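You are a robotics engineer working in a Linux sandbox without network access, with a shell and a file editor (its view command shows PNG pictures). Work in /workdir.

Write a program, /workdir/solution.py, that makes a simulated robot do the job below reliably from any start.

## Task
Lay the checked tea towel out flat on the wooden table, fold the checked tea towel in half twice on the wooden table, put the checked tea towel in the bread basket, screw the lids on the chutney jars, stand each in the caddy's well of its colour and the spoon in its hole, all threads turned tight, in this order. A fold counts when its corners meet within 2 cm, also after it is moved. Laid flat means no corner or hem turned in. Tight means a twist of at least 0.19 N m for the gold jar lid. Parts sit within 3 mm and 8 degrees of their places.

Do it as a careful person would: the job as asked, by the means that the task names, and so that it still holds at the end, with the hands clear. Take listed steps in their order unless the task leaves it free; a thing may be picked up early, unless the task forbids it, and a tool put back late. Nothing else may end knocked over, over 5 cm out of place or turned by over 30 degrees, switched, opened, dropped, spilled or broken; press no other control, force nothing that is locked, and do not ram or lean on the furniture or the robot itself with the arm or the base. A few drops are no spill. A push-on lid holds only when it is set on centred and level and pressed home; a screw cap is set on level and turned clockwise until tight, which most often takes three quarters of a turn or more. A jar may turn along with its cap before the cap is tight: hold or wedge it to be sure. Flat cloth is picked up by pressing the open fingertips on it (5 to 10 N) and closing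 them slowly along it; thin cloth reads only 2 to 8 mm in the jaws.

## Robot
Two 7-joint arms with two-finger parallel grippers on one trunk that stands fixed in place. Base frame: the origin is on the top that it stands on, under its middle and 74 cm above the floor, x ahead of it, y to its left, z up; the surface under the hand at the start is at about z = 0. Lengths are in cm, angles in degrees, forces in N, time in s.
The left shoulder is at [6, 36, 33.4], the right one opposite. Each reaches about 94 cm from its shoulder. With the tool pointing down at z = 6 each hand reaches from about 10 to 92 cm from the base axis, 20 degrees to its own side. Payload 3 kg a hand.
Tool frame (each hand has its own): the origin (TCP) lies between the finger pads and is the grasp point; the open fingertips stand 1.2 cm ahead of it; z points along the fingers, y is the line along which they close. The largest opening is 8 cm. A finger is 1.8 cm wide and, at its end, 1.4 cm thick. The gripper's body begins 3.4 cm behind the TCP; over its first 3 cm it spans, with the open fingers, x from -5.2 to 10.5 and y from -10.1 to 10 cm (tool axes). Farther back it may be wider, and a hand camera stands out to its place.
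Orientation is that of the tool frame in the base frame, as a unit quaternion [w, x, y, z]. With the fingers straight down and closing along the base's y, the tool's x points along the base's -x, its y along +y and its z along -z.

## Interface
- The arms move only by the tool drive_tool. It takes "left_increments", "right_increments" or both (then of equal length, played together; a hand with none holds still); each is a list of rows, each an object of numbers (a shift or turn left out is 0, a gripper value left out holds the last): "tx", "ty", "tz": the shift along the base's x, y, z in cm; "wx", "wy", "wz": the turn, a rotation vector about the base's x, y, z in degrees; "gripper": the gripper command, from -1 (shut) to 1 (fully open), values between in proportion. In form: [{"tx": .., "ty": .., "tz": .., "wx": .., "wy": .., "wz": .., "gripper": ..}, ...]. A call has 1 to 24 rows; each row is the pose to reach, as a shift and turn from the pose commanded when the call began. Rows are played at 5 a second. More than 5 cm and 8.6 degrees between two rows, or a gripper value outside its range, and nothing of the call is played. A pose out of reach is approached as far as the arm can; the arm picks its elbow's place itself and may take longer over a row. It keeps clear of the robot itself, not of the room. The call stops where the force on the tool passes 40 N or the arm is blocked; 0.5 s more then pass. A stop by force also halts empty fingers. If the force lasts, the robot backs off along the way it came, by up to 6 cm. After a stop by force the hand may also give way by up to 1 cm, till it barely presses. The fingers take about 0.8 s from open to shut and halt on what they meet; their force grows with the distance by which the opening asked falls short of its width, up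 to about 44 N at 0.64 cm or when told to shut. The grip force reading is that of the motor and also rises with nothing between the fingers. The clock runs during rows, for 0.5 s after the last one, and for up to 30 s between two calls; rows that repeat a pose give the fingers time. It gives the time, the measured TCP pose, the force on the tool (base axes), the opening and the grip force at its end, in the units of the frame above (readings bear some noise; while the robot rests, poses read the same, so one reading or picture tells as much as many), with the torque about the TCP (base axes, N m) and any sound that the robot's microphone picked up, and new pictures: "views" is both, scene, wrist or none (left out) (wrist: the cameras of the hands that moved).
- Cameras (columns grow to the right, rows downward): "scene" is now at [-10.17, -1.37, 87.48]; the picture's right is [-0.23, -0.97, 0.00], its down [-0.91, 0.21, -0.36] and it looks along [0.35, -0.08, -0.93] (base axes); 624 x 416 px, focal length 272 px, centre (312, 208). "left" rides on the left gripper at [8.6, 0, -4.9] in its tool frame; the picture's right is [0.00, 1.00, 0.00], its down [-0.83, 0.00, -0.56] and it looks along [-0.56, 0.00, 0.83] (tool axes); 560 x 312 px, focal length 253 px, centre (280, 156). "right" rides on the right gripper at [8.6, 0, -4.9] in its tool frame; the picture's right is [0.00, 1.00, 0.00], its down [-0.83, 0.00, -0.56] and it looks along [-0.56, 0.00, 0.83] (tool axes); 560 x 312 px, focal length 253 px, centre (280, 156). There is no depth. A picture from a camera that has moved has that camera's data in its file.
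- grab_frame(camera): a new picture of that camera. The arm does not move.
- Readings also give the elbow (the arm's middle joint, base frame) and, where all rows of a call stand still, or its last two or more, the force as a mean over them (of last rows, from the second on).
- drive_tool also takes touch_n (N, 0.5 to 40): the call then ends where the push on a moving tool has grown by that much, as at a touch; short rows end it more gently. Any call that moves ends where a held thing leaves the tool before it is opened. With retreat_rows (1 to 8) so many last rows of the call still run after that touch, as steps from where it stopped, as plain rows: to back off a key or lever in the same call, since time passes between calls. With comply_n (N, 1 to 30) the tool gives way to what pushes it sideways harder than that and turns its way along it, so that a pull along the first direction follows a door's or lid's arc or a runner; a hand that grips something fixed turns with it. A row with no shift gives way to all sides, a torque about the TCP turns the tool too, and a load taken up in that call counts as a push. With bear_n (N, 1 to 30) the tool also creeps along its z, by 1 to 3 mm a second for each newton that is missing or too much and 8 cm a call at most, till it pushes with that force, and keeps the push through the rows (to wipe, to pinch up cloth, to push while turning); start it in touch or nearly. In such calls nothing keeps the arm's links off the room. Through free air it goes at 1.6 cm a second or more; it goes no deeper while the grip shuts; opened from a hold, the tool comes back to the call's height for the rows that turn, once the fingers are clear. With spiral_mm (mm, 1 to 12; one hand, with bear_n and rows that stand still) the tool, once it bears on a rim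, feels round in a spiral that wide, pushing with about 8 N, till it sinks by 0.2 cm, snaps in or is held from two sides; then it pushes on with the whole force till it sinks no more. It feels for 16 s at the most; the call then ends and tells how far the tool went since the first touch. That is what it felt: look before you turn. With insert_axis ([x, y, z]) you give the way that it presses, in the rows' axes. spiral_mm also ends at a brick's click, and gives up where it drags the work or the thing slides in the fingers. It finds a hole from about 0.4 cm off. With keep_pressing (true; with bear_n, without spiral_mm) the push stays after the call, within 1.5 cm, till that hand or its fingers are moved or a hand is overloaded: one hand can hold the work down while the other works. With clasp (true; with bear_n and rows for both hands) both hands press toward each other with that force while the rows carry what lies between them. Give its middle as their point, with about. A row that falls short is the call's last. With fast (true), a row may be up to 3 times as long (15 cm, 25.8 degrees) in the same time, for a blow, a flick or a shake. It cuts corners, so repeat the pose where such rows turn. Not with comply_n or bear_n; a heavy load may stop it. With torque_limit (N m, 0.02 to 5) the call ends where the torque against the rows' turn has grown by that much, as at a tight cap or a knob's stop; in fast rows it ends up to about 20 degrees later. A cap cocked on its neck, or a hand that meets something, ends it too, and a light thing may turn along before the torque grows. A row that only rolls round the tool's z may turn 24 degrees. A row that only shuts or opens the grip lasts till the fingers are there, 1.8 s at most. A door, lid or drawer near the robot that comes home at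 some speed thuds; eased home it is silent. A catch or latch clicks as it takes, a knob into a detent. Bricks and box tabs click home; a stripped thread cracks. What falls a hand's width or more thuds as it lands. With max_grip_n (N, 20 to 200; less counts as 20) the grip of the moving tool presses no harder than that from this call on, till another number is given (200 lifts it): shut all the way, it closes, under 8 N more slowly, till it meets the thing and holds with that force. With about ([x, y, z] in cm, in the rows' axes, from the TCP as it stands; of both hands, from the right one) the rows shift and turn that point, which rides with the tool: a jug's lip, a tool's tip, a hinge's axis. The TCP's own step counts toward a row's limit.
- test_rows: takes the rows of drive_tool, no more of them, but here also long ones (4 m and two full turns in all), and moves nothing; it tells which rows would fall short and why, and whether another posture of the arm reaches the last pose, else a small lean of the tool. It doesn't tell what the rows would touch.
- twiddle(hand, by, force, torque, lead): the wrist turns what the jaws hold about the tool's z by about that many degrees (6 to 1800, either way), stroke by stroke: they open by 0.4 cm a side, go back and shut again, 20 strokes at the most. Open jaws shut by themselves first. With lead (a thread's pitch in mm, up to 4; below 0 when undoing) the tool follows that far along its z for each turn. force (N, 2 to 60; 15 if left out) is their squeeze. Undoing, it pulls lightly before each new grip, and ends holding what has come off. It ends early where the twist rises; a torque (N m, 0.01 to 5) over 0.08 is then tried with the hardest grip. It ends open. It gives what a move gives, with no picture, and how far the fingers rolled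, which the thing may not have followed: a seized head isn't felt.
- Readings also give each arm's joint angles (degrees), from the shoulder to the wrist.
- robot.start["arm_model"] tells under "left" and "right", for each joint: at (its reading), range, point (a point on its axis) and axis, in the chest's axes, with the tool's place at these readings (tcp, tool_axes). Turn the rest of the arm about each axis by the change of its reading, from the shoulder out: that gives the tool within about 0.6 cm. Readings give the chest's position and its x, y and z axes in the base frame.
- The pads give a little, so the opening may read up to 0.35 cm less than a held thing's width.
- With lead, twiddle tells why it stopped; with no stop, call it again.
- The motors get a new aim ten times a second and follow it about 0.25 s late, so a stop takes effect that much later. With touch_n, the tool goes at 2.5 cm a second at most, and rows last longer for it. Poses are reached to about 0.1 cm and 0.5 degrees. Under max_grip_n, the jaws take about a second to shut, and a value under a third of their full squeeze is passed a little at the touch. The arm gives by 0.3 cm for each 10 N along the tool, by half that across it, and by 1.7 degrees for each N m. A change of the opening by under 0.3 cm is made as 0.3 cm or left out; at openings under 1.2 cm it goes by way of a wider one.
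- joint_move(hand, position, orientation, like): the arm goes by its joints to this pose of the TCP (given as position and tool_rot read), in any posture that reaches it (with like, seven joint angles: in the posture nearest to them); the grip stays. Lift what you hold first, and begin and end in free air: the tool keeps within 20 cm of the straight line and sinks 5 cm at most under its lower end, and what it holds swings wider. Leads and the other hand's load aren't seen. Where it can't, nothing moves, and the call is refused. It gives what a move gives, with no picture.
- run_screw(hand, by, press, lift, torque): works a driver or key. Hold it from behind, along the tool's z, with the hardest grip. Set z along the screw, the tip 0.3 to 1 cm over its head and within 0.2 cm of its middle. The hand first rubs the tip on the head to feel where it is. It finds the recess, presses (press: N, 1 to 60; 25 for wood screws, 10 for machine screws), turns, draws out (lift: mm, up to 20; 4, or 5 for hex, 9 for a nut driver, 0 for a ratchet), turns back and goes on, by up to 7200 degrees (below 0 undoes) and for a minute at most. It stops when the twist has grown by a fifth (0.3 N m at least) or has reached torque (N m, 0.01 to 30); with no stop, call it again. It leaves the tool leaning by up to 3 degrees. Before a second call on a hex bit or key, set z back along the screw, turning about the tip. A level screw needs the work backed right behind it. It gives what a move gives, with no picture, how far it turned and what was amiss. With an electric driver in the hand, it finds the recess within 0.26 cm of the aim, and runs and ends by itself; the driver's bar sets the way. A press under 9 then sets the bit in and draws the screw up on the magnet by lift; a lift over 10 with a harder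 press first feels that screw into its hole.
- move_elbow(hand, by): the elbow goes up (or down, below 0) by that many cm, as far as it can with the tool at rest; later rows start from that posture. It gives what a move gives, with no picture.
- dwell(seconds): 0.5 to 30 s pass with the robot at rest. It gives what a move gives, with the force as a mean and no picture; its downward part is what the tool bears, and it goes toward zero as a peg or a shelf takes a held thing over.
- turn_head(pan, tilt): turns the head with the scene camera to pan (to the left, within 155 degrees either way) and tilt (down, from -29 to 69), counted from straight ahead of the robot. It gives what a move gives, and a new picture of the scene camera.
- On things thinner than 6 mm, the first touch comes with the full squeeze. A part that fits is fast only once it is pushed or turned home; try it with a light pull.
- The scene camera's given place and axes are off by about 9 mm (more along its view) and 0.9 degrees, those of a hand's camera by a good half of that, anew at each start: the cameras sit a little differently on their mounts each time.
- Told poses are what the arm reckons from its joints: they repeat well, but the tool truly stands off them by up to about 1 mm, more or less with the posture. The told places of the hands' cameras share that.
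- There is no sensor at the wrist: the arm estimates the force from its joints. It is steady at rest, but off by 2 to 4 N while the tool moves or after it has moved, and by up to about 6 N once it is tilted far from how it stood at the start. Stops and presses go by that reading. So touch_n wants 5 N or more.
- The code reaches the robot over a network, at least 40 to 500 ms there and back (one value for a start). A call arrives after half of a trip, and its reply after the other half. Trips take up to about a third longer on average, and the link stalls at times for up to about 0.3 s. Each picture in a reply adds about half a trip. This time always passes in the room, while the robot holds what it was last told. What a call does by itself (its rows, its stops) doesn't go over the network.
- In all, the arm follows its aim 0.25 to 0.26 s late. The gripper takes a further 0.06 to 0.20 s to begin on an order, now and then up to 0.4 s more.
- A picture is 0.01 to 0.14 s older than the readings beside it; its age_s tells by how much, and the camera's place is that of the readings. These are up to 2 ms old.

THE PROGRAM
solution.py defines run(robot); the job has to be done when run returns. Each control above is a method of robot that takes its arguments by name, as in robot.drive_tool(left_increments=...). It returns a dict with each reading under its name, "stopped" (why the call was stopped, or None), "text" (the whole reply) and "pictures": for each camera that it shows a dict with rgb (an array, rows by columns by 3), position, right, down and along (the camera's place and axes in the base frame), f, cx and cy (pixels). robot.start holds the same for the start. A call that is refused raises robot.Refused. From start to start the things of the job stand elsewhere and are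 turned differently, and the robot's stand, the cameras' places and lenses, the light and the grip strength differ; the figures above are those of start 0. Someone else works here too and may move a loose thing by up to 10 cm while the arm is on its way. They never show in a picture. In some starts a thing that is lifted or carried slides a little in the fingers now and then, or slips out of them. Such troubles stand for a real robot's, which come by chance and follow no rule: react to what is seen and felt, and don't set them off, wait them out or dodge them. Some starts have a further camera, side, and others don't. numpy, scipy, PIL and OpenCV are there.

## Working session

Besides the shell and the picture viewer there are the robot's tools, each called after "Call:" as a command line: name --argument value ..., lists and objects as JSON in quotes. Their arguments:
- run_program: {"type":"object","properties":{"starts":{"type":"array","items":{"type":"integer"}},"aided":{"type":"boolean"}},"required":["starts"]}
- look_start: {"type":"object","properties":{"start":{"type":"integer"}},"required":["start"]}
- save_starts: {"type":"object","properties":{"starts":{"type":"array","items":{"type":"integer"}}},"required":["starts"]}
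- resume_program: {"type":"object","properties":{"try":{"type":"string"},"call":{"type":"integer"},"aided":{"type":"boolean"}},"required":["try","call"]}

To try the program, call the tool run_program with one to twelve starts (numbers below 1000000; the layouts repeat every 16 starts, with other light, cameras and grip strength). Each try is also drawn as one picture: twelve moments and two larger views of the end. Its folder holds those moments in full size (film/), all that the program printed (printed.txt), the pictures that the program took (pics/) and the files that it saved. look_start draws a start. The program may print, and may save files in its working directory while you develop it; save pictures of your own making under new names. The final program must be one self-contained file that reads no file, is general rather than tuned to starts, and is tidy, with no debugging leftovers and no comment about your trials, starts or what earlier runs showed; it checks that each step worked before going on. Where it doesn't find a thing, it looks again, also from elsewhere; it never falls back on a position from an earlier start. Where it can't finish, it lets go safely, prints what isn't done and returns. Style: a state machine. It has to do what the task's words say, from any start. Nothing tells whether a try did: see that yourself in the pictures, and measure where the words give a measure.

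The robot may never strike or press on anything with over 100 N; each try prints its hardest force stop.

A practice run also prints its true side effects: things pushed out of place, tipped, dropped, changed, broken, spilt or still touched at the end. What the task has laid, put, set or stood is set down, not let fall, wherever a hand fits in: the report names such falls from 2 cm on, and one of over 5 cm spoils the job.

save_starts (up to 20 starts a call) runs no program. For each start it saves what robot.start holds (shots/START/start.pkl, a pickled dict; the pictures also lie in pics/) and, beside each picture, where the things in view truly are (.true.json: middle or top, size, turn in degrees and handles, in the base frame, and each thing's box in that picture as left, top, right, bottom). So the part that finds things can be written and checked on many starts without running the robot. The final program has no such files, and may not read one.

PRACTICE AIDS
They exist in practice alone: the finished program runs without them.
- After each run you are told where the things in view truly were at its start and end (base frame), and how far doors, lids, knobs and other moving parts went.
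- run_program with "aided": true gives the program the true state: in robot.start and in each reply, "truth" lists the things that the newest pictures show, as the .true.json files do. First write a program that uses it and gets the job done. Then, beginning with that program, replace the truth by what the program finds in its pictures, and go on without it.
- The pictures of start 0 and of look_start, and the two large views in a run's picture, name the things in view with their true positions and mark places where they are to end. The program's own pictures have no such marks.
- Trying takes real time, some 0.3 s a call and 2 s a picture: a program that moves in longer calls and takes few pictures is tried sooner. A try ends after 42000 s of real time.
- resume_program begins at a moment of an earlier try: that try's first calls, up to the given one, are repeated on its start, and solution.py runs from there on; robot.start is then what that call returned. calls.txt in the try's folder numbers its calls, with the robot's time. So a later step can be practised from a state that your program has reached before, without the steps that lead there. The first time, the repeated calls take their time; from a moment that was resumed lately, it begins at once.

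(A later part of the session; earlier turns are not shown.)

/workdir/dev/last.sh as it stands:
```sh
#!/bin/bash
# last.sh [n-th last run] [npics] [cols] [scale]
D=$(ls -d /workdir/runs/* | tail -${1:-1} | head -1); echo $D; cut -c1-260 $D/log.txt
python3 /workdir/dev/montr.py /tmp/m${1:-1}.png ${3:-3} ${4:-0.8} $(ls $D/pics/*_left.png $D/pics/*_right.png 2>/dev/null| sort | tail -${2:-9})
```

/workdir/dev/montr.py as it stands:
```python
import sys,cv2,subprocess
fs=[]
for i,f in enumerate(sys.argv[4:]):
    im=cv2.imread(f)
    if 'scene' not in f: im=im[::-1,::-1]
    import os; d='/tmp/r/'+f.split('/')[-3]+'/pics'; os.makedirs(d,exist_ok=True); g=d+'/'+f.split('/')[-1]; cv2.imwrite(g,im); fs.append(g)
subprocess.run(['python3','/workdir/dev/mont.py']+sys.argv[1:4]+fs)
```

Call:
resume_program --try "runs/041_start9" --call 179 --aided true

```text
start 9: the program ran to its end; ended at 251 s after 33 calls; force stops 0; side effects: chutney cilantro is still touched; chutney lid is still touched; picture: runs/043_start9/film.png
truly, at the start (base frame, cm): checked tea towel middle [22.6, -24.2, 1.8], its own corners [[19.6, -16.6, 0.1], [14.1, -22.2, 2.0], [29.0, -35.4, 0.3], [36.9, -20.6, 0.1]], 31% lying open; wooden table top [36.9, -26.2, 0.0], turned -90.0 degrees; wooden caddy middle [20.8, 2.0, 1.2], turned -101.0 degrees; cilantro chutney jar middle [31.1, 17.5, 3.0], turned -90.0 degrees; tomato chutney jar middle [23.3, 17.5, 3.0], turned -90.0 degrees; chutney spoon middle [19.4, 14.3, 6.3], turned -90.0 degrees; gold jar lid middle [15.5, 17.5, 1.1], turned -90.0 degrees; gold jar lid middle [7.7, 17.5, 1.1], turned -90.0 degrees; leaflet middle [63.1, -25.7, 13.3], turned -81.0 degrees; bread basket middle [21.0, -57.7, 2.0], turned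 -86.0 degrees
truly, at the end (base frame, cm): checked tea towel middle [22.6, -24.2, 1.8], its own corners [[19.6, -16.6, 0.1], [14.1, -22.2, 2.0], [29.0, -35.4, 0.3], [36.9, -20.6, 0.1]], 31% lying open; wooden table top [36.9, -26.2, 0.0], turned -90.0 degrees; wooden caddy middle [20.8, 2.0, 1.2], turned -101.0 degrees; cilantro chutney jar middle [52.0, 14.2, 20.1], turned -49.0 degrees; tomato chutney jar middle [23.4, 17.8, 3.0], turned -90.0 degrees; chutney spoon middle [55.3, 41.9, 6.0], turned -91.0 degrees; gold jar lid middle [52.0, 14.2, 22.4], turned -139.0 degrees; gold jar lid middle [7.8, 17.7, 1.1], turned -90.0 degrees; narrow dish middle [19.5, 17.8, 1.3], turned -90.0 degrees; leaflet middle [63.1, -25.7, 13.3], turned -81.0 degrees
```

```bash
cd /workdir; dev/last.sh 1 2 2 1 >/dev/null; cut -c1-900 $(ls -d runs/* | tail -1)/log.txt | grep -v '^None *$' | cut -c1-200
```

```text
SHORT right 0.88 [31.5, 39.3, 19.9, 110.8, -23.4, 34.2, -33.1]
air rel -83.0 [52.0, 14.2, 20.1] -41.0 1 [52.0, 14.2, 22.4] Tz -0.16 -0.04 F [-0.6, 0.6, -1.5] [-0.8, -0.3, -0.6]
pre t 239.6 [51.97, 21.95, 17.66] F [-0.1, -2.2, -0.7] T [0.03, 0.01, -0.09] w 7.49 g 0.2 j [24.7, 32.2, -34.7, 131.5, 91.6, 110.4, -159.3] None
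at t 243.4 [52.0, 14.01, 18.11] F [0.1, -2.3, -1.2] T [-0.14, -0.08, -0.23] w 7.49 g 0.1 j [31.1, 29.3, -30.3, 133.2, 99.7, 103.5, -157.3] None
held t 245.2 [52.01, 14.05, 18.08] F [0.2, -1.9, -2.1] T [-0.24, -0.05, -0.23] w 5.12 g 23.8 j [30.8, 29.6, -30.1, 133.1, 99.9, 104.0, -157.4] None
held rel -83.0 [52.0, 14.2, 20.1] -41.0 0 [52.0, 14.2, 22.4] Tz -0.18 -0.23 F [0.0, -0.2, -1.3] [0.2, -1.9, -2.1]
two rel -86.0 [52.0, 14.2, 20.1] -41.0 0 [52.0, 14.2, 22.4] Tz 0.34 -0.59 F [-0.4, -0.9, -0.5] [0.6, -1.2, -1.4]
two rel -91.0 [52.0, 14.2, 20.1] -41.0 0 [52.0, 14.2, 22.4] Tz 0.4 -0.6 F [0.1, -0.1, -2.2] [0.8, -1.5, -0.7]
two rel -90.0 [52.0, 14.2, 20.1] -45.0 0 [52.0, 14.2, 22.4] Tz 0.63 -0.86 F [-1.3, -0.6, -0.6] [1.2, -0.9, -1.0]
two rel -90.0 [52.0, 14.2, 20.1] -49.0 0 [52.0, 14.2, 22.4] Tz 0.98 -1.25 F [-0.3, -1.9, 0.1] [1.8, -1.0, -1.3]
```

```bash
cd /workdir; cat dev/cam.py; cat runs/034_start9/pics/009_right.json | head -40 | tr -d '\n ' | cut -c1-600; cat > /tmp/o.py <<'E'
import sys,json,numpy as np,cv2
def load(f):
    j=json.load(open(f.replace('.png','.json'))); j['bgr']=cv2.imread(f); return j
def ortho(j,x0,x1,y0,y1,z,s):
    X,Y=np.meshgrid(np.arange(x0,x1,s),np.arange(y1,y0,-s)); P=np.stack([X,Y,np.full_like(X,z)],-1)-np.array(j['position'])
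    d=P@np.array(j['along']); u=j['cx']+j['f']*(P@np.array(j['right']))/d; v=j['cy']+j['f']*(P@np.array(j['down']))/d
    return cv2.remap(j['bgr'],(u-.5).astype('f4'),(v-.5).astype('f4'),cv2.INTER_CUBIC)
if __name__=='__main__':
    j=load('/workdir/runs/034_start9/pics/009_right.png')
    a=ortho(j,11,31,-5,9,2.4,.02)
    M=cv2.getRotationMatrix2D((490,350),11,1); a=cv2.warpAffine(a,M,(1000,700)); a=cv2.convertScaleAbs(a,alpha=1.8)
    for k in range(0,1000,50): cv2.line(a,(k,0),(k,12),(255,255,255)); cv2.putText(a,str(k),(k,24),0,.35,(255,255,255))
    for k in range(0,700,50): cv2.line(a,(0,k),(12,k),(255,255,255)); cv2.putText(a,str(k),(14,k),0,.35,(255,255,255))
    cv2.imwrite('/tmp/m.png',a)
E
python3 /tmp/o.py
```

```text
import json, numpy as np, cv2
def load(f):
    j=json.load(open(f[:-4]+'.json')); j=j.get('camera',j) if isinstance(j.get('camera'),dict) else j
    j['rgb']=cv2.imread(f)[...,::-1].copy(); return j
def ray(c,u,v):
    return np.array(c['position']), np.array(c['along'])+np.array(c['right'])*(u-c['cx'])/c['f']+np.array(c['down'])*(v-c['cy'])/c['f']
def hit(c,u,v,ax,val):
    p,d=ray(c,u,v); return np.round(p+d*(val-p[ax])/d[ax],1)
{"position":[20.58,-0.7,20.15],"right":[-1.0,0.0025,-0.0048],"down":[0.0017,0.9882,0.1536],"along":[0.0051,0.1536,-0.9882],"f":253.4,"cx":280.0,"cy":156.0,"age_s":0.054}
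```

```bash
cd /workdir; ls dev; cat /tmp/o.py
```

```text
cam.py
kin.py
last.sh
lib0.py
mont.py
montr.py
shelf.py
t1.py
t10.py
t11.py
t11lib.py
t12.py
t13.py
t14.py
t15.py
t16.py
t17.py
t18.py
t19.py
t2.py
t20.py
t21.py
t22.py
t22lib.py
t23.py
t24.py
t25.py
t26.py
t27.py
t28.py
t29.py
t3.py
t4.py
t5.py
t6.py
t7.py
t8.py
t9.py
variant.txt
import sys,json,numpy as np,cv2
def load(f):
    j=json.load(open(f.replace('.png','.json'))); j['bgr']=cv2.imread(f); return j
def ortho(j,x0,x1,y0,y1,z,s):
    X,Y=np.meshgrid(np.arange(x0,x1,s),np.arange(y1,y0,-s)); P=np.stack([X,Y,np.full_like(X,z)],-1)-np.array(j['position'])
    d=P@np.array(j['along']); u=j['cx']+j['f']*(P@np.array(j['right']))/d; v=j['cy']+j['f']*(P@np.array(j['down']))/d
    return cv2.remap(j['bgr'],(u-.5).astype('f4'),(v-.5).astype('f4'),cv2.INTER_CUBIC)
if __name__=='__main__':
    j=load('/workdir/runs/034_start9/pics/009_right.png')
    a=ortho(j,11,31,-5,9,2.4,.02)
    M=cv2.getRotationMatrix2D((490,350),11,1); a=cv2.warpAffine(a,M,(1000,700)); a=cv2.convertScaleAbs(a,alpha=1.8)
    for k in range(0,1000,50): cv2.line(a,(k,0),(k,12),(255,255,255)); cv2.putText(a,str(k),(k,24),0,.35,(255,255,255))
    for k in range(0,700,50): cv2.line(a,(0,k),(12,k),(255,255,255)); cv2.putText(a,str(k),(14,k),0,.35,(255,255,255))
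    cv2.imwrite('/tmp/m.png',a)
```

```bash
cd /workdir; cat dev/lib0.py dev/t11lib.py dev/t22lib.py; cat dev/cam.py dev/last.sh
```

```text
import math, time, json, pickle
import numpy as np, cv2
from scipy.spatial.transform import Rotation as Rot, Slerp

def down(yaw=0.0, lean=0.0, roll=0.0):
    return (Rot.from_euler('z', yaw, degrees=True) * Rot.from_euler('y', -lean, degrees=True) * Rot.from_euler('x', roll, degrees=True)
            * Rot.from_quat([0, 1, 0, 0]))
def tip(R, dirdeg, ang):
    """tip the fingers by ang toward world direction dirdeg"""
    a = math.radians(dirdeg)
    return Rot.from_rotvec(np.array([math.sin(a), -math.cos(a), 0]) * math.radians(ang)) * R
G = lambda w: float(np.clip(w / 4 - 1, -1, 1))
V = lambda *a: np.array(a, float)

class Bot:
    def __init__(s, robot):
        s.r = robot; s.last = robot.start; s.truth = robot.start.get('truth'); s.t0 = time.time()
    def pose(s, h):
        q = s.last[h + '_tool_rot']
        return np.array(s.last[h + '_position'], float), Rot.from_quat([q[1], q[2], q[3], q[0]])
    def call(s, name, **kw):
        out = getattr(s.r, name)(**kw)
        if 'left_position' in out: s.last = out
        if out.get('truth'): s.truth = out['truth']
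        return out
    def path(s, left=None, right=None, step=4.5, turn=8.0, grip=None, **kw):
        T = {h: t for h, t in (('left', left), ('right', right)) if t is not None}
        cur = {h: s.pose(h) for h in T}; seq = {h: [] for h in T}; prev = dict(cur)
        for k in range(len(next(iter(T.values())))):
            n = 1
            for h in T:
                p, R = T[h][k]; p0, R0 = prev[h]
                n = max(n, math.ceil(np.linalg.norm(np.array(p) - p0) / step - 1e-6), math.ceil(math.degrees((R * R0.inv()).magnitude()) / turn))
            for h in T:
                p, R = T[h][k]; p = np.array(p, float); p0, R0 = prev[h]; rv = (R * R0.inv()).as_rotvec()
                seq[h] += [(p0 + (p - p0) * i / n, Rot.from_rotvec(rv * i / n) * R0) for i in range(1, n + 1)]
                prev[h] = (p, R)
        N = len(seq[h])
        for a in range(0, N, 24):
            args = {}
            for h in T:
                p0, R0 = cur[h]; rows = []
                for p, R in seq[h][a:a + 24]:
                    row = dict(zip(('tx', 'ty', 'tz', 'wx', 'wy', 'wz'), map(float, np.r_[p - p0, (R * R0.inv()).as_rotvec(degrees=True)])))
                    if grip is not None: row['gripper'] = G(grip) if not isinstance(grip, dict) else G(grip[h])
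                    rows.append(row)
                args[h + '_increments'] = rows; cur[h] = seq[h][a:a + 24][-1]
            k = dict(kw)
            if a + 24 < N: k.pop('views', None)
            out = s.call('drive_tool', **args, **k)
            if out['stopped']:
                print('STOP', out['stopped'][:150]); break
        else:
            for h in T:
                e = np.linalg.norm(s.pose(h)[0] - prev[h][0])
                if e > 0.8: print('SHORT', h, round(e, 2), s.last[h + '_joint angles'])
        return out
    def go(s, left=None, right=None, **kw):
        return s.path(left=left and [left], right=right and [right], **kw)
    def one(s, h, p, R=None, **kw):
        return s.go(**{h: (p, R if R is not None else s.pose(h)[1])}, **kw)
    def rel(s, h, d, **kw):
        p, R = s.pose(h); return s.one(h, p + np.array(d), R, **kw)
    def grip(s, hs, w, n=2, **kw):
        hs = [hs] if isinstance(hs, str) else hs
        return s.call('drive_tool', **{h + '_increments': [dict(gripper=G(w))] * n for h in hs}, **kw)
    def show(s, tag=''):
        L = s.last
        print(tag, 't', L['time_s'], 'real', round(time.time() - s.t0), *[f"| {h[0]} {L[h+'_position']} F{L[h+'_ft_force']} w{L[h+'_width']} g{L[h+'_gripper_force']}" for h in ('left', 'right')])
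    def pic(s, cam):
        return s.call('grab_frame', camera=cam)
    def tw(s):
        for t in s.truth or []:
            if 'towel' in t['name']: return t
    def corners(s):
        return np.array(s.tw()['own_corners'])
    def ptw(s, tag=''):
        t = s.tw()
        print(tag, 'towel', None if t is None else {k: t[k] for k in t if k not in ('name', 'corners', 'box')})
    def pinch(s, T, w=4.5, z0=1.4, press=0.25, lift=3, n=7):
        """T: {hand:(xy,R)}"""
        hs = list(T); stops = []
        s.go(**{h: (V(*T[h][0], z0 + 2.5), T[h][1]) for h in hs}, grip=w)
        args = {}
        for h in hs:
            d = V(*T[h][0], 0) - s.pose(h)[0]
            args[h + '_increments'] = [dict(tx=d[0], ty=d[1], tz=d[2] + z0 + z) for z in (1.5, .8, .45, .3, .2, .1, 0, -press * .4, -press * .8, -press, -press)]
        s.call('drive_tool', **args); stops.append(s.last['stopped'])
        info = [(s.last[h + '_position'][2], s.last[h + '_ft_force'][2]) for h in hs]
        dz = {h: float(np.clip(s.last[h + '_position'][2] - z0, -0.15, 0.6)) for h in hs}
        ws = list(np.linspace(w, 0, n + 1)[1:]) + [0, 0]
        for k in range(3):
            s.call('drive_tool', **{h + '_increments': [dict(gripper=G(x), tz=dz[h], tx=0.001 * i) for i, x in enumerate(ws)] for h in hs}); stops.append(s.last['stopped'])
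            if not s.last['stopped'] or max(s.last[h + '_width'] for h in hs) < 0.8: break
            ws = [x for x in ws if x < max(s.last[h + '_width'] for h in hs) - .3] + [0]; dz = {h: -0.15 for h in hs}
        info.append([(s.last[h + '_position'][2], s.last[h + '_ft_force'][2], s.last[h + '_width'], s.last[h + '_gripper_force']) for h in hs])
        s.go(**{h: (V(*T[h][0], z0 + lift), T[h][1]) for h in hs}, grip=0, step=1.5)
        ok = [s.last[h + '_width'] > 0.1 and s.last[h + '_gripper_force'] > 2 for h in hs]
        print('PINCH', hs, [np.round(T[h][0], 1).tolist() for h in hs], ok, [(s.last[h + '_width'], s.last[h + '_gripper_force']) for h in hs], info, [x[:90] for x in stops if x], 't', s.last['time_s'])
        return all(ok)

import builtins
_LOG = open('log.txt', 'a')
def print(*a, **k):
    builtins.print(*a, file=_LOG, flush=True)
LAY = [57.15,62.87,55.11,51.78,57.44,59.44,58.53,60.0,63.22,59.13,59.93,55.21,48.28,55.18,54.31,60.63]
def layout(robot):
    return int(np.argmin([abs(x - robot.start['left_position'][0]) for x in LAY]))
def yawfor(n, ref):
    a = math.degrees(math.atan2(n[1], n[0]))
    return (a - ref + 90) % 180 - 90 + ref
def unit(v):
    v = np.array(v, float); return v / np.linalg.norm(v)
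def edgegrip(t,e,n,ref,a=2.0,L=3.9,w=4.5):
    return t[:2]+a*e+(L-w/2)*n, down(yawfor(e,ref))
def look(b,tag):
    b.go(left=([60,28,38],down(0,-30)),right=([40,-15,30],down(45))); b.pic('left'); b.ptw(tag)
def pick2(b,ir,il,a=2.0):
    c=b.corners(); e=unit(c[il][:2]-c[ir][:2]); n=V(e[1],-e[0])
    pr,Rr=edgegrip(c[ir],e,n,90,a); pl,Rl=edgegrip(c[il],-e,n,-90,a)
    b.go(left=([*pl,18],Rl),right=([*pr,18],Rr),grip=4.5)
    if not b.pinch({'left':(pl,Rl),'right':(pr,Rr)}): raise SystemExit
    return np.linalg.norm(pl-pr)
def both(b,pts,D,yc=26.7,**kw):
    return b.path(left=[([x,yc+D/2,z],tip(down(-90),0,ro)) for x,z,ro,le in pts],right=[([x,yc-D/2,z],tip(down(90,le),0,ro)) for x,z,ro,le in pts],grip=0,**kw)
def letgo(b,hs,o,w=2.5,wipe=4.0):
    b.call('drive_tool',**{h+'_increments':[dict(tx=o[0]*d,ty=o[1]*d,tz=z,gripper=G(g)) for d,z,g in ((0,0,0),(w/4,0,w/2),(w/2,0,w),(w/2,0,w),(w/2+wipe/3,0,w),(w/2+wipe*2/3,0,w),(w/2+wipe,0,w),(w/2+wipe,2,w),(w/2+wipe-1,6,w),(w/2+wipe-3,10,w))] for h in hs})

def variant():
    f='/workdir/dev/variant.txt'; k=int(open(f).read()); open(f,'w').write(str(k+1)); print('variant',k); return k
def things(b):
    T={}
    for t in b.truth: T.setdefault(t['name'],[]).append(t)
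    return T
def st(b,h,tag):
    L=b.last; print(tag,'t',L['time_s'],L[h+'_position'],'F',L[h+'_ft_force'],'T',L[h+'_torque'],'w',L[h+'_width'],'g',L[h+'_gripper_force'],'j',L[h+'_joint angles'],L['stopped'])
def tr(b):
    print([(t['name'][:8],t.get('centre'),t.get('yaw'),t.get('tilt'),{k:t[k] for k in t if k not in('name','centre','yaw','tilt','box','size','foot_top_z')}) for t in b.truth if any(w in t['name'] for w in('jar','spoon','dish'))])
import json, numpy as np, cv2
def load(f):
    j=json.load(open(f[:-4]+'.json')); j=j.get('camera',j) if isinstance(j.get('camera'),dict) else j
    j['rgb']=cv2.imread(f)[...,::-1].copy(); return j
def ray(c,u,v):
    return np.array(c['position']), np.array(c['along'])+np.array(c['right'])*(u-c['cx'])/c['f']+np.array(c['down'])*(v-c['cy'])/c['f']
def hit(c,u,v,ax,val):
    p,d=ray(c,u,v); return np.round(p+d*(val-p[ax])/d[ax],1)
#!/bin/bash
# last.sh [n-th last run] [npics] [cols] [scale]
D=$(ls -d /workdir/runs/* | tail -${1:-1} | head -1); echo $D; cut -c1-260 $D/log.txt
python3 /workdir/dev/montr.py /tmp/m${1:-1}.png ${3:-3} ${4:-0.8} $(ls $D/pics/*_left.png $D/pics/*_right.png 2>/dev/null| sort | tail -${2:-9})
```

View /tmp/m.png

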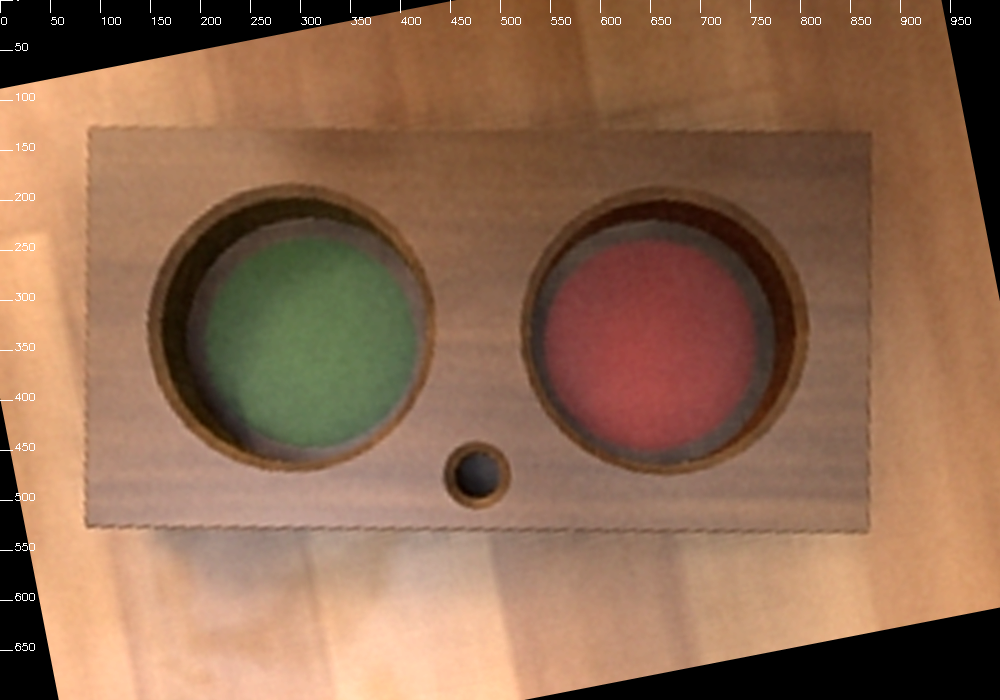

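```bash
cd /workdir; for t in 9 11 20 13 17 18 19; do echo "## t$t"; cat dev/t$t.py; done
```

```text
## t9
def grab(b,h,fn,ref):
    for k in range(3):
        b.pic('scene')
        t,d=fn(); p=t[:2]+(3.3+0.5*k)*d; R=down(yawfor(d,ref))
        b.one(h,[p[0],p[1],9],R,grip=4.5+0.5*k)
        if b.pinch({h:(p,R)},4.5+0.5*k): return True
    raise SystemExit
def flatten(b):
    b.call('turn_head',pan=15,tilt=55)
    b.go(left=([38,-5,30],down(0)), right=([42,-56,30],down(0)))
    grab(b,'left',lambda:(b.corners()[3],unit([-1,-1.05])),0)
    H=down(-55,40)
    b.path(left=[([33,-22,25],down(-55,20)),([38,-27,53],H),([42,-5,53],down(-50,45)),([50,6,48],down(-50,40)),([50,26,33],down(-70,20)),([50,46,18],down(-90))],step=4,grip=0); b.show()
    b.path(right=[([42,-20,32],down(0)),([50,12,28],down(30,-20))],views='wrist'); b.ptw('trail')
    grab(b,'right',lambda:(b.corners()[1],unit(np.array(b.tw()['centre'])[:2]-b.corners()[1][:2])),90)
    R=down(90); H=down(-90)
    b.path(left=[([48,49,30],H),([40,49,30],H),([40,49,23],H),([64,49,3],H)],right=[([48,7,30],R),([40,7,30],R),([40,7,23],R),([64,8,3],down(90,10))],step=3.5,grip=0,views='scene'); b.show(); b.ptw('diag')
    b.grip('right',4)
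    b.path(right=[([62,8,12],R),([52,18,30],down(30,-20))],views='wrist'); b.ptw('laid')
    def fb():
        c=b.corners(); t=c[0]; return t,unit(unit(c[1]-t)[:2]+unit(c[3]-t)[:2])
    if b.corners()[0][0]<39 or b.corners()[0][0]>55: raise SystemExit
    grab(b,'right',fb,20)
    R=down(45); H=down(-45)
    b.path(left=[([55,47,25],H),([48,45,36],H)],right=[([48,16,25],R),([48,11,36],R)],step=4,grip=0,views='scene'); b.show(); b.ptw('edge')
    b.path(left=[([40,45,34],H),([40,45,28],H),([66,45,3],H)],right=[([40,11,34],R),([40,11,28],R),([66,11,3],down(45,10))],step=3,views='scene'); b.show(); b.ptw('down')
    b.grip(['left','right'],4)
    b.path(left=[([66,45,12],H),([60,30,38],down(0,-30))],right=[([65,11,12],down(45,10)),([42,-15,32],down(30))],views='both'); b.show(); b.ptw('flat')
def run(robot):
    try: flatten(Bot(robot))
    except SystemExit: print('abort')
## t11
def edgegrip(t,e,n,ref,a=2.0,L=3.9,w=4.5):
    return t[:2]+a*e+(L-w/2)*n, down(yawfor(e,ref))
def look(b,tag):
    b.go(left=([60,28,38],down(0,-30)),right=([40,-15,30],down(45))); b.pic('left'); b.ptw(tag)
def pick2(b,ir,il,a=2.0):
    c=b.corners(); e=unit(c[il][:2]-c[ir][:2]); n=V(e[1],-e[0])
    pr,Rr=edgegrip(c[ir],e,n,90,a); pl,Rl=edgegrip(c[il],-e,n,-90,a)
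    b.go(left=([*pl,18],Rl),right=([*pr,18],Rr),grip=4.5)
    if not b.pinch({'left':(pl,Rl),'right':(pr,Rr)}): raise SystemExit
    return np.linalg.norm(pl-pr)
def both(b,pts,D,yc=26.7,**kw):
    return b.path(left=[([x,yc+D/2,z],tip(down(-90),0,ro)) for x,z,ro,le in pts],right=[([x,yc-D/2,z],tip(down(90,le),0,ro)) for x,z,ro,le in pts],grip=0,**kw)
def letgo(b,hs,o,w=2.5,wipe=4.0):
    b.call('drive_tool',**{h+'_increments':[dict(tx=o[0]*d,ty=o[1]*d,tz=z,gripper=G(g)) for d,z,g in ((0,0,0),(w/4,0,w/2),(w/2,0,w),(w/2,0,w),(w/2+wipe/3,0,w),(w/2+wipe*2/3,0,w),(w/2+wipe,0,w),(w/2+wipe,2,w),(w/2+wipe-1,6,w),(w/2+wipe-3,10,w))] for h in hs})
def run(robot):
    b=Bot(robot); b.pic('scene')
    try:
        D=pick2(b,1,2); print('D',D); D=min(D,36)
        both(b,[(46,18,0,0),(52,33,15,-15),(73,33,55,-15)],D,step=4); b.show(); b.pic('scene'); b.ptw('hang')
        both(b,[(73,29,55,-15),(68,26,45,-15),(58,16.5,20,-10),(47,5,0,0),(44,1.75,0,0)],D,step=2.5); b.show(); b.pic('scene'); b.ptw('down')
        letgo(b,['left','right'],(-1,0)); look(b,'flat')
        D=pick2(b,1,2); print('D',D); D=min(D,36)
        both(b,[(46,18,0,0),(44,32,0,0),(39,32,0,0)],D,step=4)
        both(b,[(39,29,0,0),(44,26.5,0,0),(57,16,0,-10)],D,step=2.5,views='both'); b.show(); b.ptw('half')
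        c=b.corners(); er=c[0][:2]; el=c[3][:2]; e=unit(el-er); n=V(e[1],-e[0]); m=(el+er)/2+3.9*n
        ya=math.degrees(math.atan2(n[1],n[0]))
        pts=[(8,13),(2.5,6),(0,1.9)]
        b.path(left=[([*(m+e*D/2+n*d),z],down(-90+ya)) for d,z in pts],right=[([*(m-e*D/2+n*d),z],down(90+ya)) for d,z in pts],step=2,grip=0,views='wrist'); b.show(); b.ptw('folded')
        letgo(b,['left','right'],-n); look(b,'fold1')
    except SystemExit: print('abort')
## t20
def run(robot):
    b=Bot(robot); v=variant(); b.pic('left'); b.ptw()
    c=b.corners(); m=(c[0]+c[3])[:2]/2-V(2.2,0); R=down(0,15)
    b.go(left=([*m,8],R),grip=8)
    b.path(left=[([*m,3],R)],step=2); b.path(left=[([*m,1.25],R)],step=.3); b.show('press')
    for k in range(2):
        b.path(left=[([m[0]+2*(k+1),m[1],1.25],R)],step=.7); b.show('drag'); b.pic('scene'); b.ptw()
    b.rel('left',[-1,0,10]); b.go(left=([58,28,38],down(0,-30))); b.pic('left'); b.ptw('after')
## t13
def run(robot):
    b=Bot(robot); b.pic('left'); b.ptw()
    try:
        c=b.corners(); e=unit(c[3][:2]-c[0][:2]); n=V(e[1],-e[0]); m=(c[0][:2]+c[3][:2])/2-16*n
        pr=m-14.5*e; pl=m+14.5*e; Rr=down(yawfor(e,90),-12); Rl=down(yawfor(e,-90),-12)
        b.go(left=([*pl,18],Rl),right=([*pr,18],Rr),grip=4.5,views='wrist')
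        if not b.pinch({'left':(pl,Rl),'right':(pr,Rr)},z0=1.5): raise SystemExit
        D=29
        both(b,[(56,12,0,-12),(60,21,0,-12)],D,step=3,views='wrist'); b.ptw('hang')
        both(b,[(60,17,0,-12),(55,14,10,-12),(45,5,15,-12),(42,3,15,-5)],D,step=2,views='wrist'); b.ptw('down')
        b.grip(['left','right'],3,n=1)
        b.path(**{h:[(b.pose(h)[0]+V(0,0,12),b.pose(h)[1])] for h in ('left','right')})
        look(b,'fold1')
        c=b.corners(); er=(c[0]+c[1])[:2]/2; el=(c[2]+c[3])[:2]/2; e=unit(el-er); n=V(e[1],-e[0]); m=(er+el)/2-8*n
        R=down(yawfor(n,0))
        b.go(left=([40,55,30],down(0)),right=([*m,18],R),grip=5)
        if not b.pinch({'right':(m,R)},w=5.5,z0=1.55): raise SystemExit
        b.path(right=[([*m,12],R),([48,30,24],down(0,10))],step=3,grip=0); b.pic('scene'); b.ptw('hang2')
        b.path(right=[([48,33,21],tip(down(0,10),90,15)),([48,28,18],tip(down(0,10),90,15)),([48,16,6],tip(down(0),90,15)),([48,13,3.2],tip(down(0),90,15))],step=2,grip=0,views='wrist'); b.ptw('down2')
        b.grip('right',3.5,n=1); b.rel('right',[0,0,12])
        b.go(left=([52,26,28],down(0,-30)),right=([40,-15,30],down(45))); b.pic('left'); b.ptw('fold2')
    except SystemExit: print('abort')
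## t17
def run(robot):
    b=Bot(robot); v=variant(); b.pic('left'); b.ptw()
    try:
        c=b.corners(); er=(c[0]+c[1])[:2]/2; el=(c[2]+c[3])[:2]/2; e=unit(el-er); n=V(e[1],-e[0]); m0=(er+el)/2-16*n
        R=down(yawfor(n,0),12); m=m0+n*1.8; H=down(-180,36)
        b.path(left=[([60,42,30],down(-90)),([60,44,20],H)]); b.show()
        b.go(right=([*m,18],R),grip=5)
        if not b.pinch({'right':(m,R)},w=5.5,z0=1.55,press=.28,lift=0.5): raise SystemExit
        b.one('right',[*m,9],step=1.5); b.show(); b.ptw('tent')
        q=m+12.0*n
        b.path(left=[([q[0]+3,q[1],14],H)],grip=4); b.show()
        b.path(left=[([*q,[5.6,5.0][v%2]],H)],step=2,views='wrist'); b.show()
        b.grip('left',0,n=2,views='wrist'); b.show(); b.ptw('held')
        D=np.linalg.norm(b.pose('left')[0]-b.pose('right')[0])-0.15
        def pair(x,y,z,ro): return ([x+D/2,y,z],tip(down(-180,24),90,ro)),([x-D/2,y,z],tip(down(0,14),90,ro))
        def mv(P,**k): b.path(left=[pair(*p)[0] for p in P],right=[pair(*p)[1] for p in P],grip=0,**k); b.show()
        mv([(48,26.6,10,0),(49,26.6,24,0),(52,42,24,10)],step=2.5,views='wrist'); b.ptw('hang')
        mv([(52,42,20.5,15),(52,37,17,15),(52,25,6,15),(52,21,4.0,15)],step=2,views='wrist'); b.ptw('down')
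        mv([(52,13,3.8,15)],step=2,views='wrist'); b.ptw('drag')
        b.grip(['left','right'],3.5,n=1)
        b.path(**{h:[(b.pose(h)[0]+V(0,0,12),b.pose(h)[1])] for h in ('left','right')})
        b.go(right=([40,-15,30],down(45)))
        b.go(left=([52,22,22],down(0,-30))); b.pic('left'); b.ptw('fold2')
    except SystemExit: print('abort')
## t18
def sweep(b,h,edge,n,R,L=3.9,w=5.0,z0=1.75,press=.3,zo=0):
    """inner finger stays at L inside the edge, the outer one sweeps"""
    p=edge+(L-w/2)*n
    b.one(h,[*p,z0+3],R,grip=w)
    d=V(*p,0)-b.pose(h)[0]
    b.call('drive_tool',**{h+'_increments':[dict(tx=d[0],ty=d[1],tz=d[2]+z0+z) for z in (1.5,.8,.45,.3,.2,.1,0,-press*.4,-press*.8,-press,-press)]}); b.show('pressed')
    dz=float(np.clip(b.pose(h)[0][2]-z0,-.15,.6))
    ws=list(np.linspace(w,0,8)[1:])+[0,0]
    b.call('drive_tool',**{h+'_increments':[dict(gripper=G(x),tz=dz,tx=n[0]*(w-max(x,.8))/2*zo,ty=n[1]*(w-max(x,.8))/2*zo) for x in ws]},views='wrist'); b.show('shut'); print(b.last['stopped'])
def run(robot):
    b=Bot(robot); v=variant(); b.pic('left'); b.ptw()
    try:
        c=b.corners(); k=c.mean(0)[:2]
        if v==0:
            b.path(left=[([k[0]-.6,k[1]-.6,8],down(-20))],grip=0)
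            b.path(left=[([k[0]-.6,k[1]-.6,3],down(-20))],step=2)
            b.path(left=[([k[0]-.6,k[1]-.6,1.4],down(-20))],step=.3); b.show('press')
            b.rel('left',[0,0,12],views='wrist'); b.ptw('pressed')
        b.go(left=([45,45,30],down(0)),grip=4)
        R=down(0,15); edge=V(53.0,10.6); n=V(0,1)
        b.one('right',[53,12,16],R,grip=5,views='wrist')
        sweep(b,'right',edge,n,R,z0=1.8,zo=[1,0][v%2]); b.ptw('gripped')
        p=b.pose('right')[0]
        b.path(right=[([p[0],p[1]+1,5],R),([p[0],p[1]+6,15],R),([p[0],p[1]+10,24],R)],step=2.5,grip=0,views='wrist'); b.show(); b.ptw('hang')
        C=V(21,-57.7); ya=4.0; u=V(math.cos(math.radians(ya)),math.sin(math.radians(ya)))
        def at(s,z,ro): return ([*(C+s*u),z],tip(down(90+ya,15),180+ya,ro))
        b.path(right=[([44,0,30],down(20,15)),([40,-40,28],down(70,15)),at(10,26,15),at(-10.5,25,35)],step=4,grip=0,views='both'); b.show(); b.ptw('over'); print(b.last['right_joint angles'])
        b.path(right=[at(-10.5,18,35),at(-6,14.5,30),at(2,7,20),at(6,4.5,15),at(9.5,4.2,15)],step=2,grip=0,views='both'); b.show(); b.ptw('in'); print(b.last['right_joint angles'])
        b.grip('right',3.5,n=1); b.rel('right',[0,0,10],views='wrist')
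        b.one('right',[24,-62,22],down(90,-10),views='wrist'); b.ptw('end')
    except SystemExit: print('abort')
## t19
def run(robot):
    b=Bot(robot); v=variant()
    C=V(21,-57.7); ya=4.0; u=V(math.cos(math.radians(ya)),math.sin(math.radians(ya)))
    def at(s,z,ro): return ([*(C+s*u),z],tip(down(90+ya,15),180+ya,ro))
    P=[[at(-7,25,35),at(-7,20.6,35),at(-4,19.8,35),at(0,16.5,35),at(7.5,8,35),at(10,4.8,25)],
       [at(-14,25,45),at(-14,20.5,45),at(-9,19.5,45),at(-3,15,40),at(5,8,35),at(10,4.8,25)]][v]
    b.path(right=P[:2],step=2,grip=0,views='both'); b.show(); b.ptw('in'); print(b.last['right_joint angles'])
    b.path(right=P[2:4],step=2,grip=0,views='both'); b.show(); b.ptw('in'); print(b.last['right_joint angles'])
    b.path(right=P[4:],step=2,grip=0,views='both'); b.show(); b.ptw('in'); print(b.last['right_joint angles'])
    b.grip('right',2.5,n=1); b.rel('right',[0,0,10])
    b.one('right',[22,-62,22],down(90,-10),views='wrist'); b.ptw('end')
```

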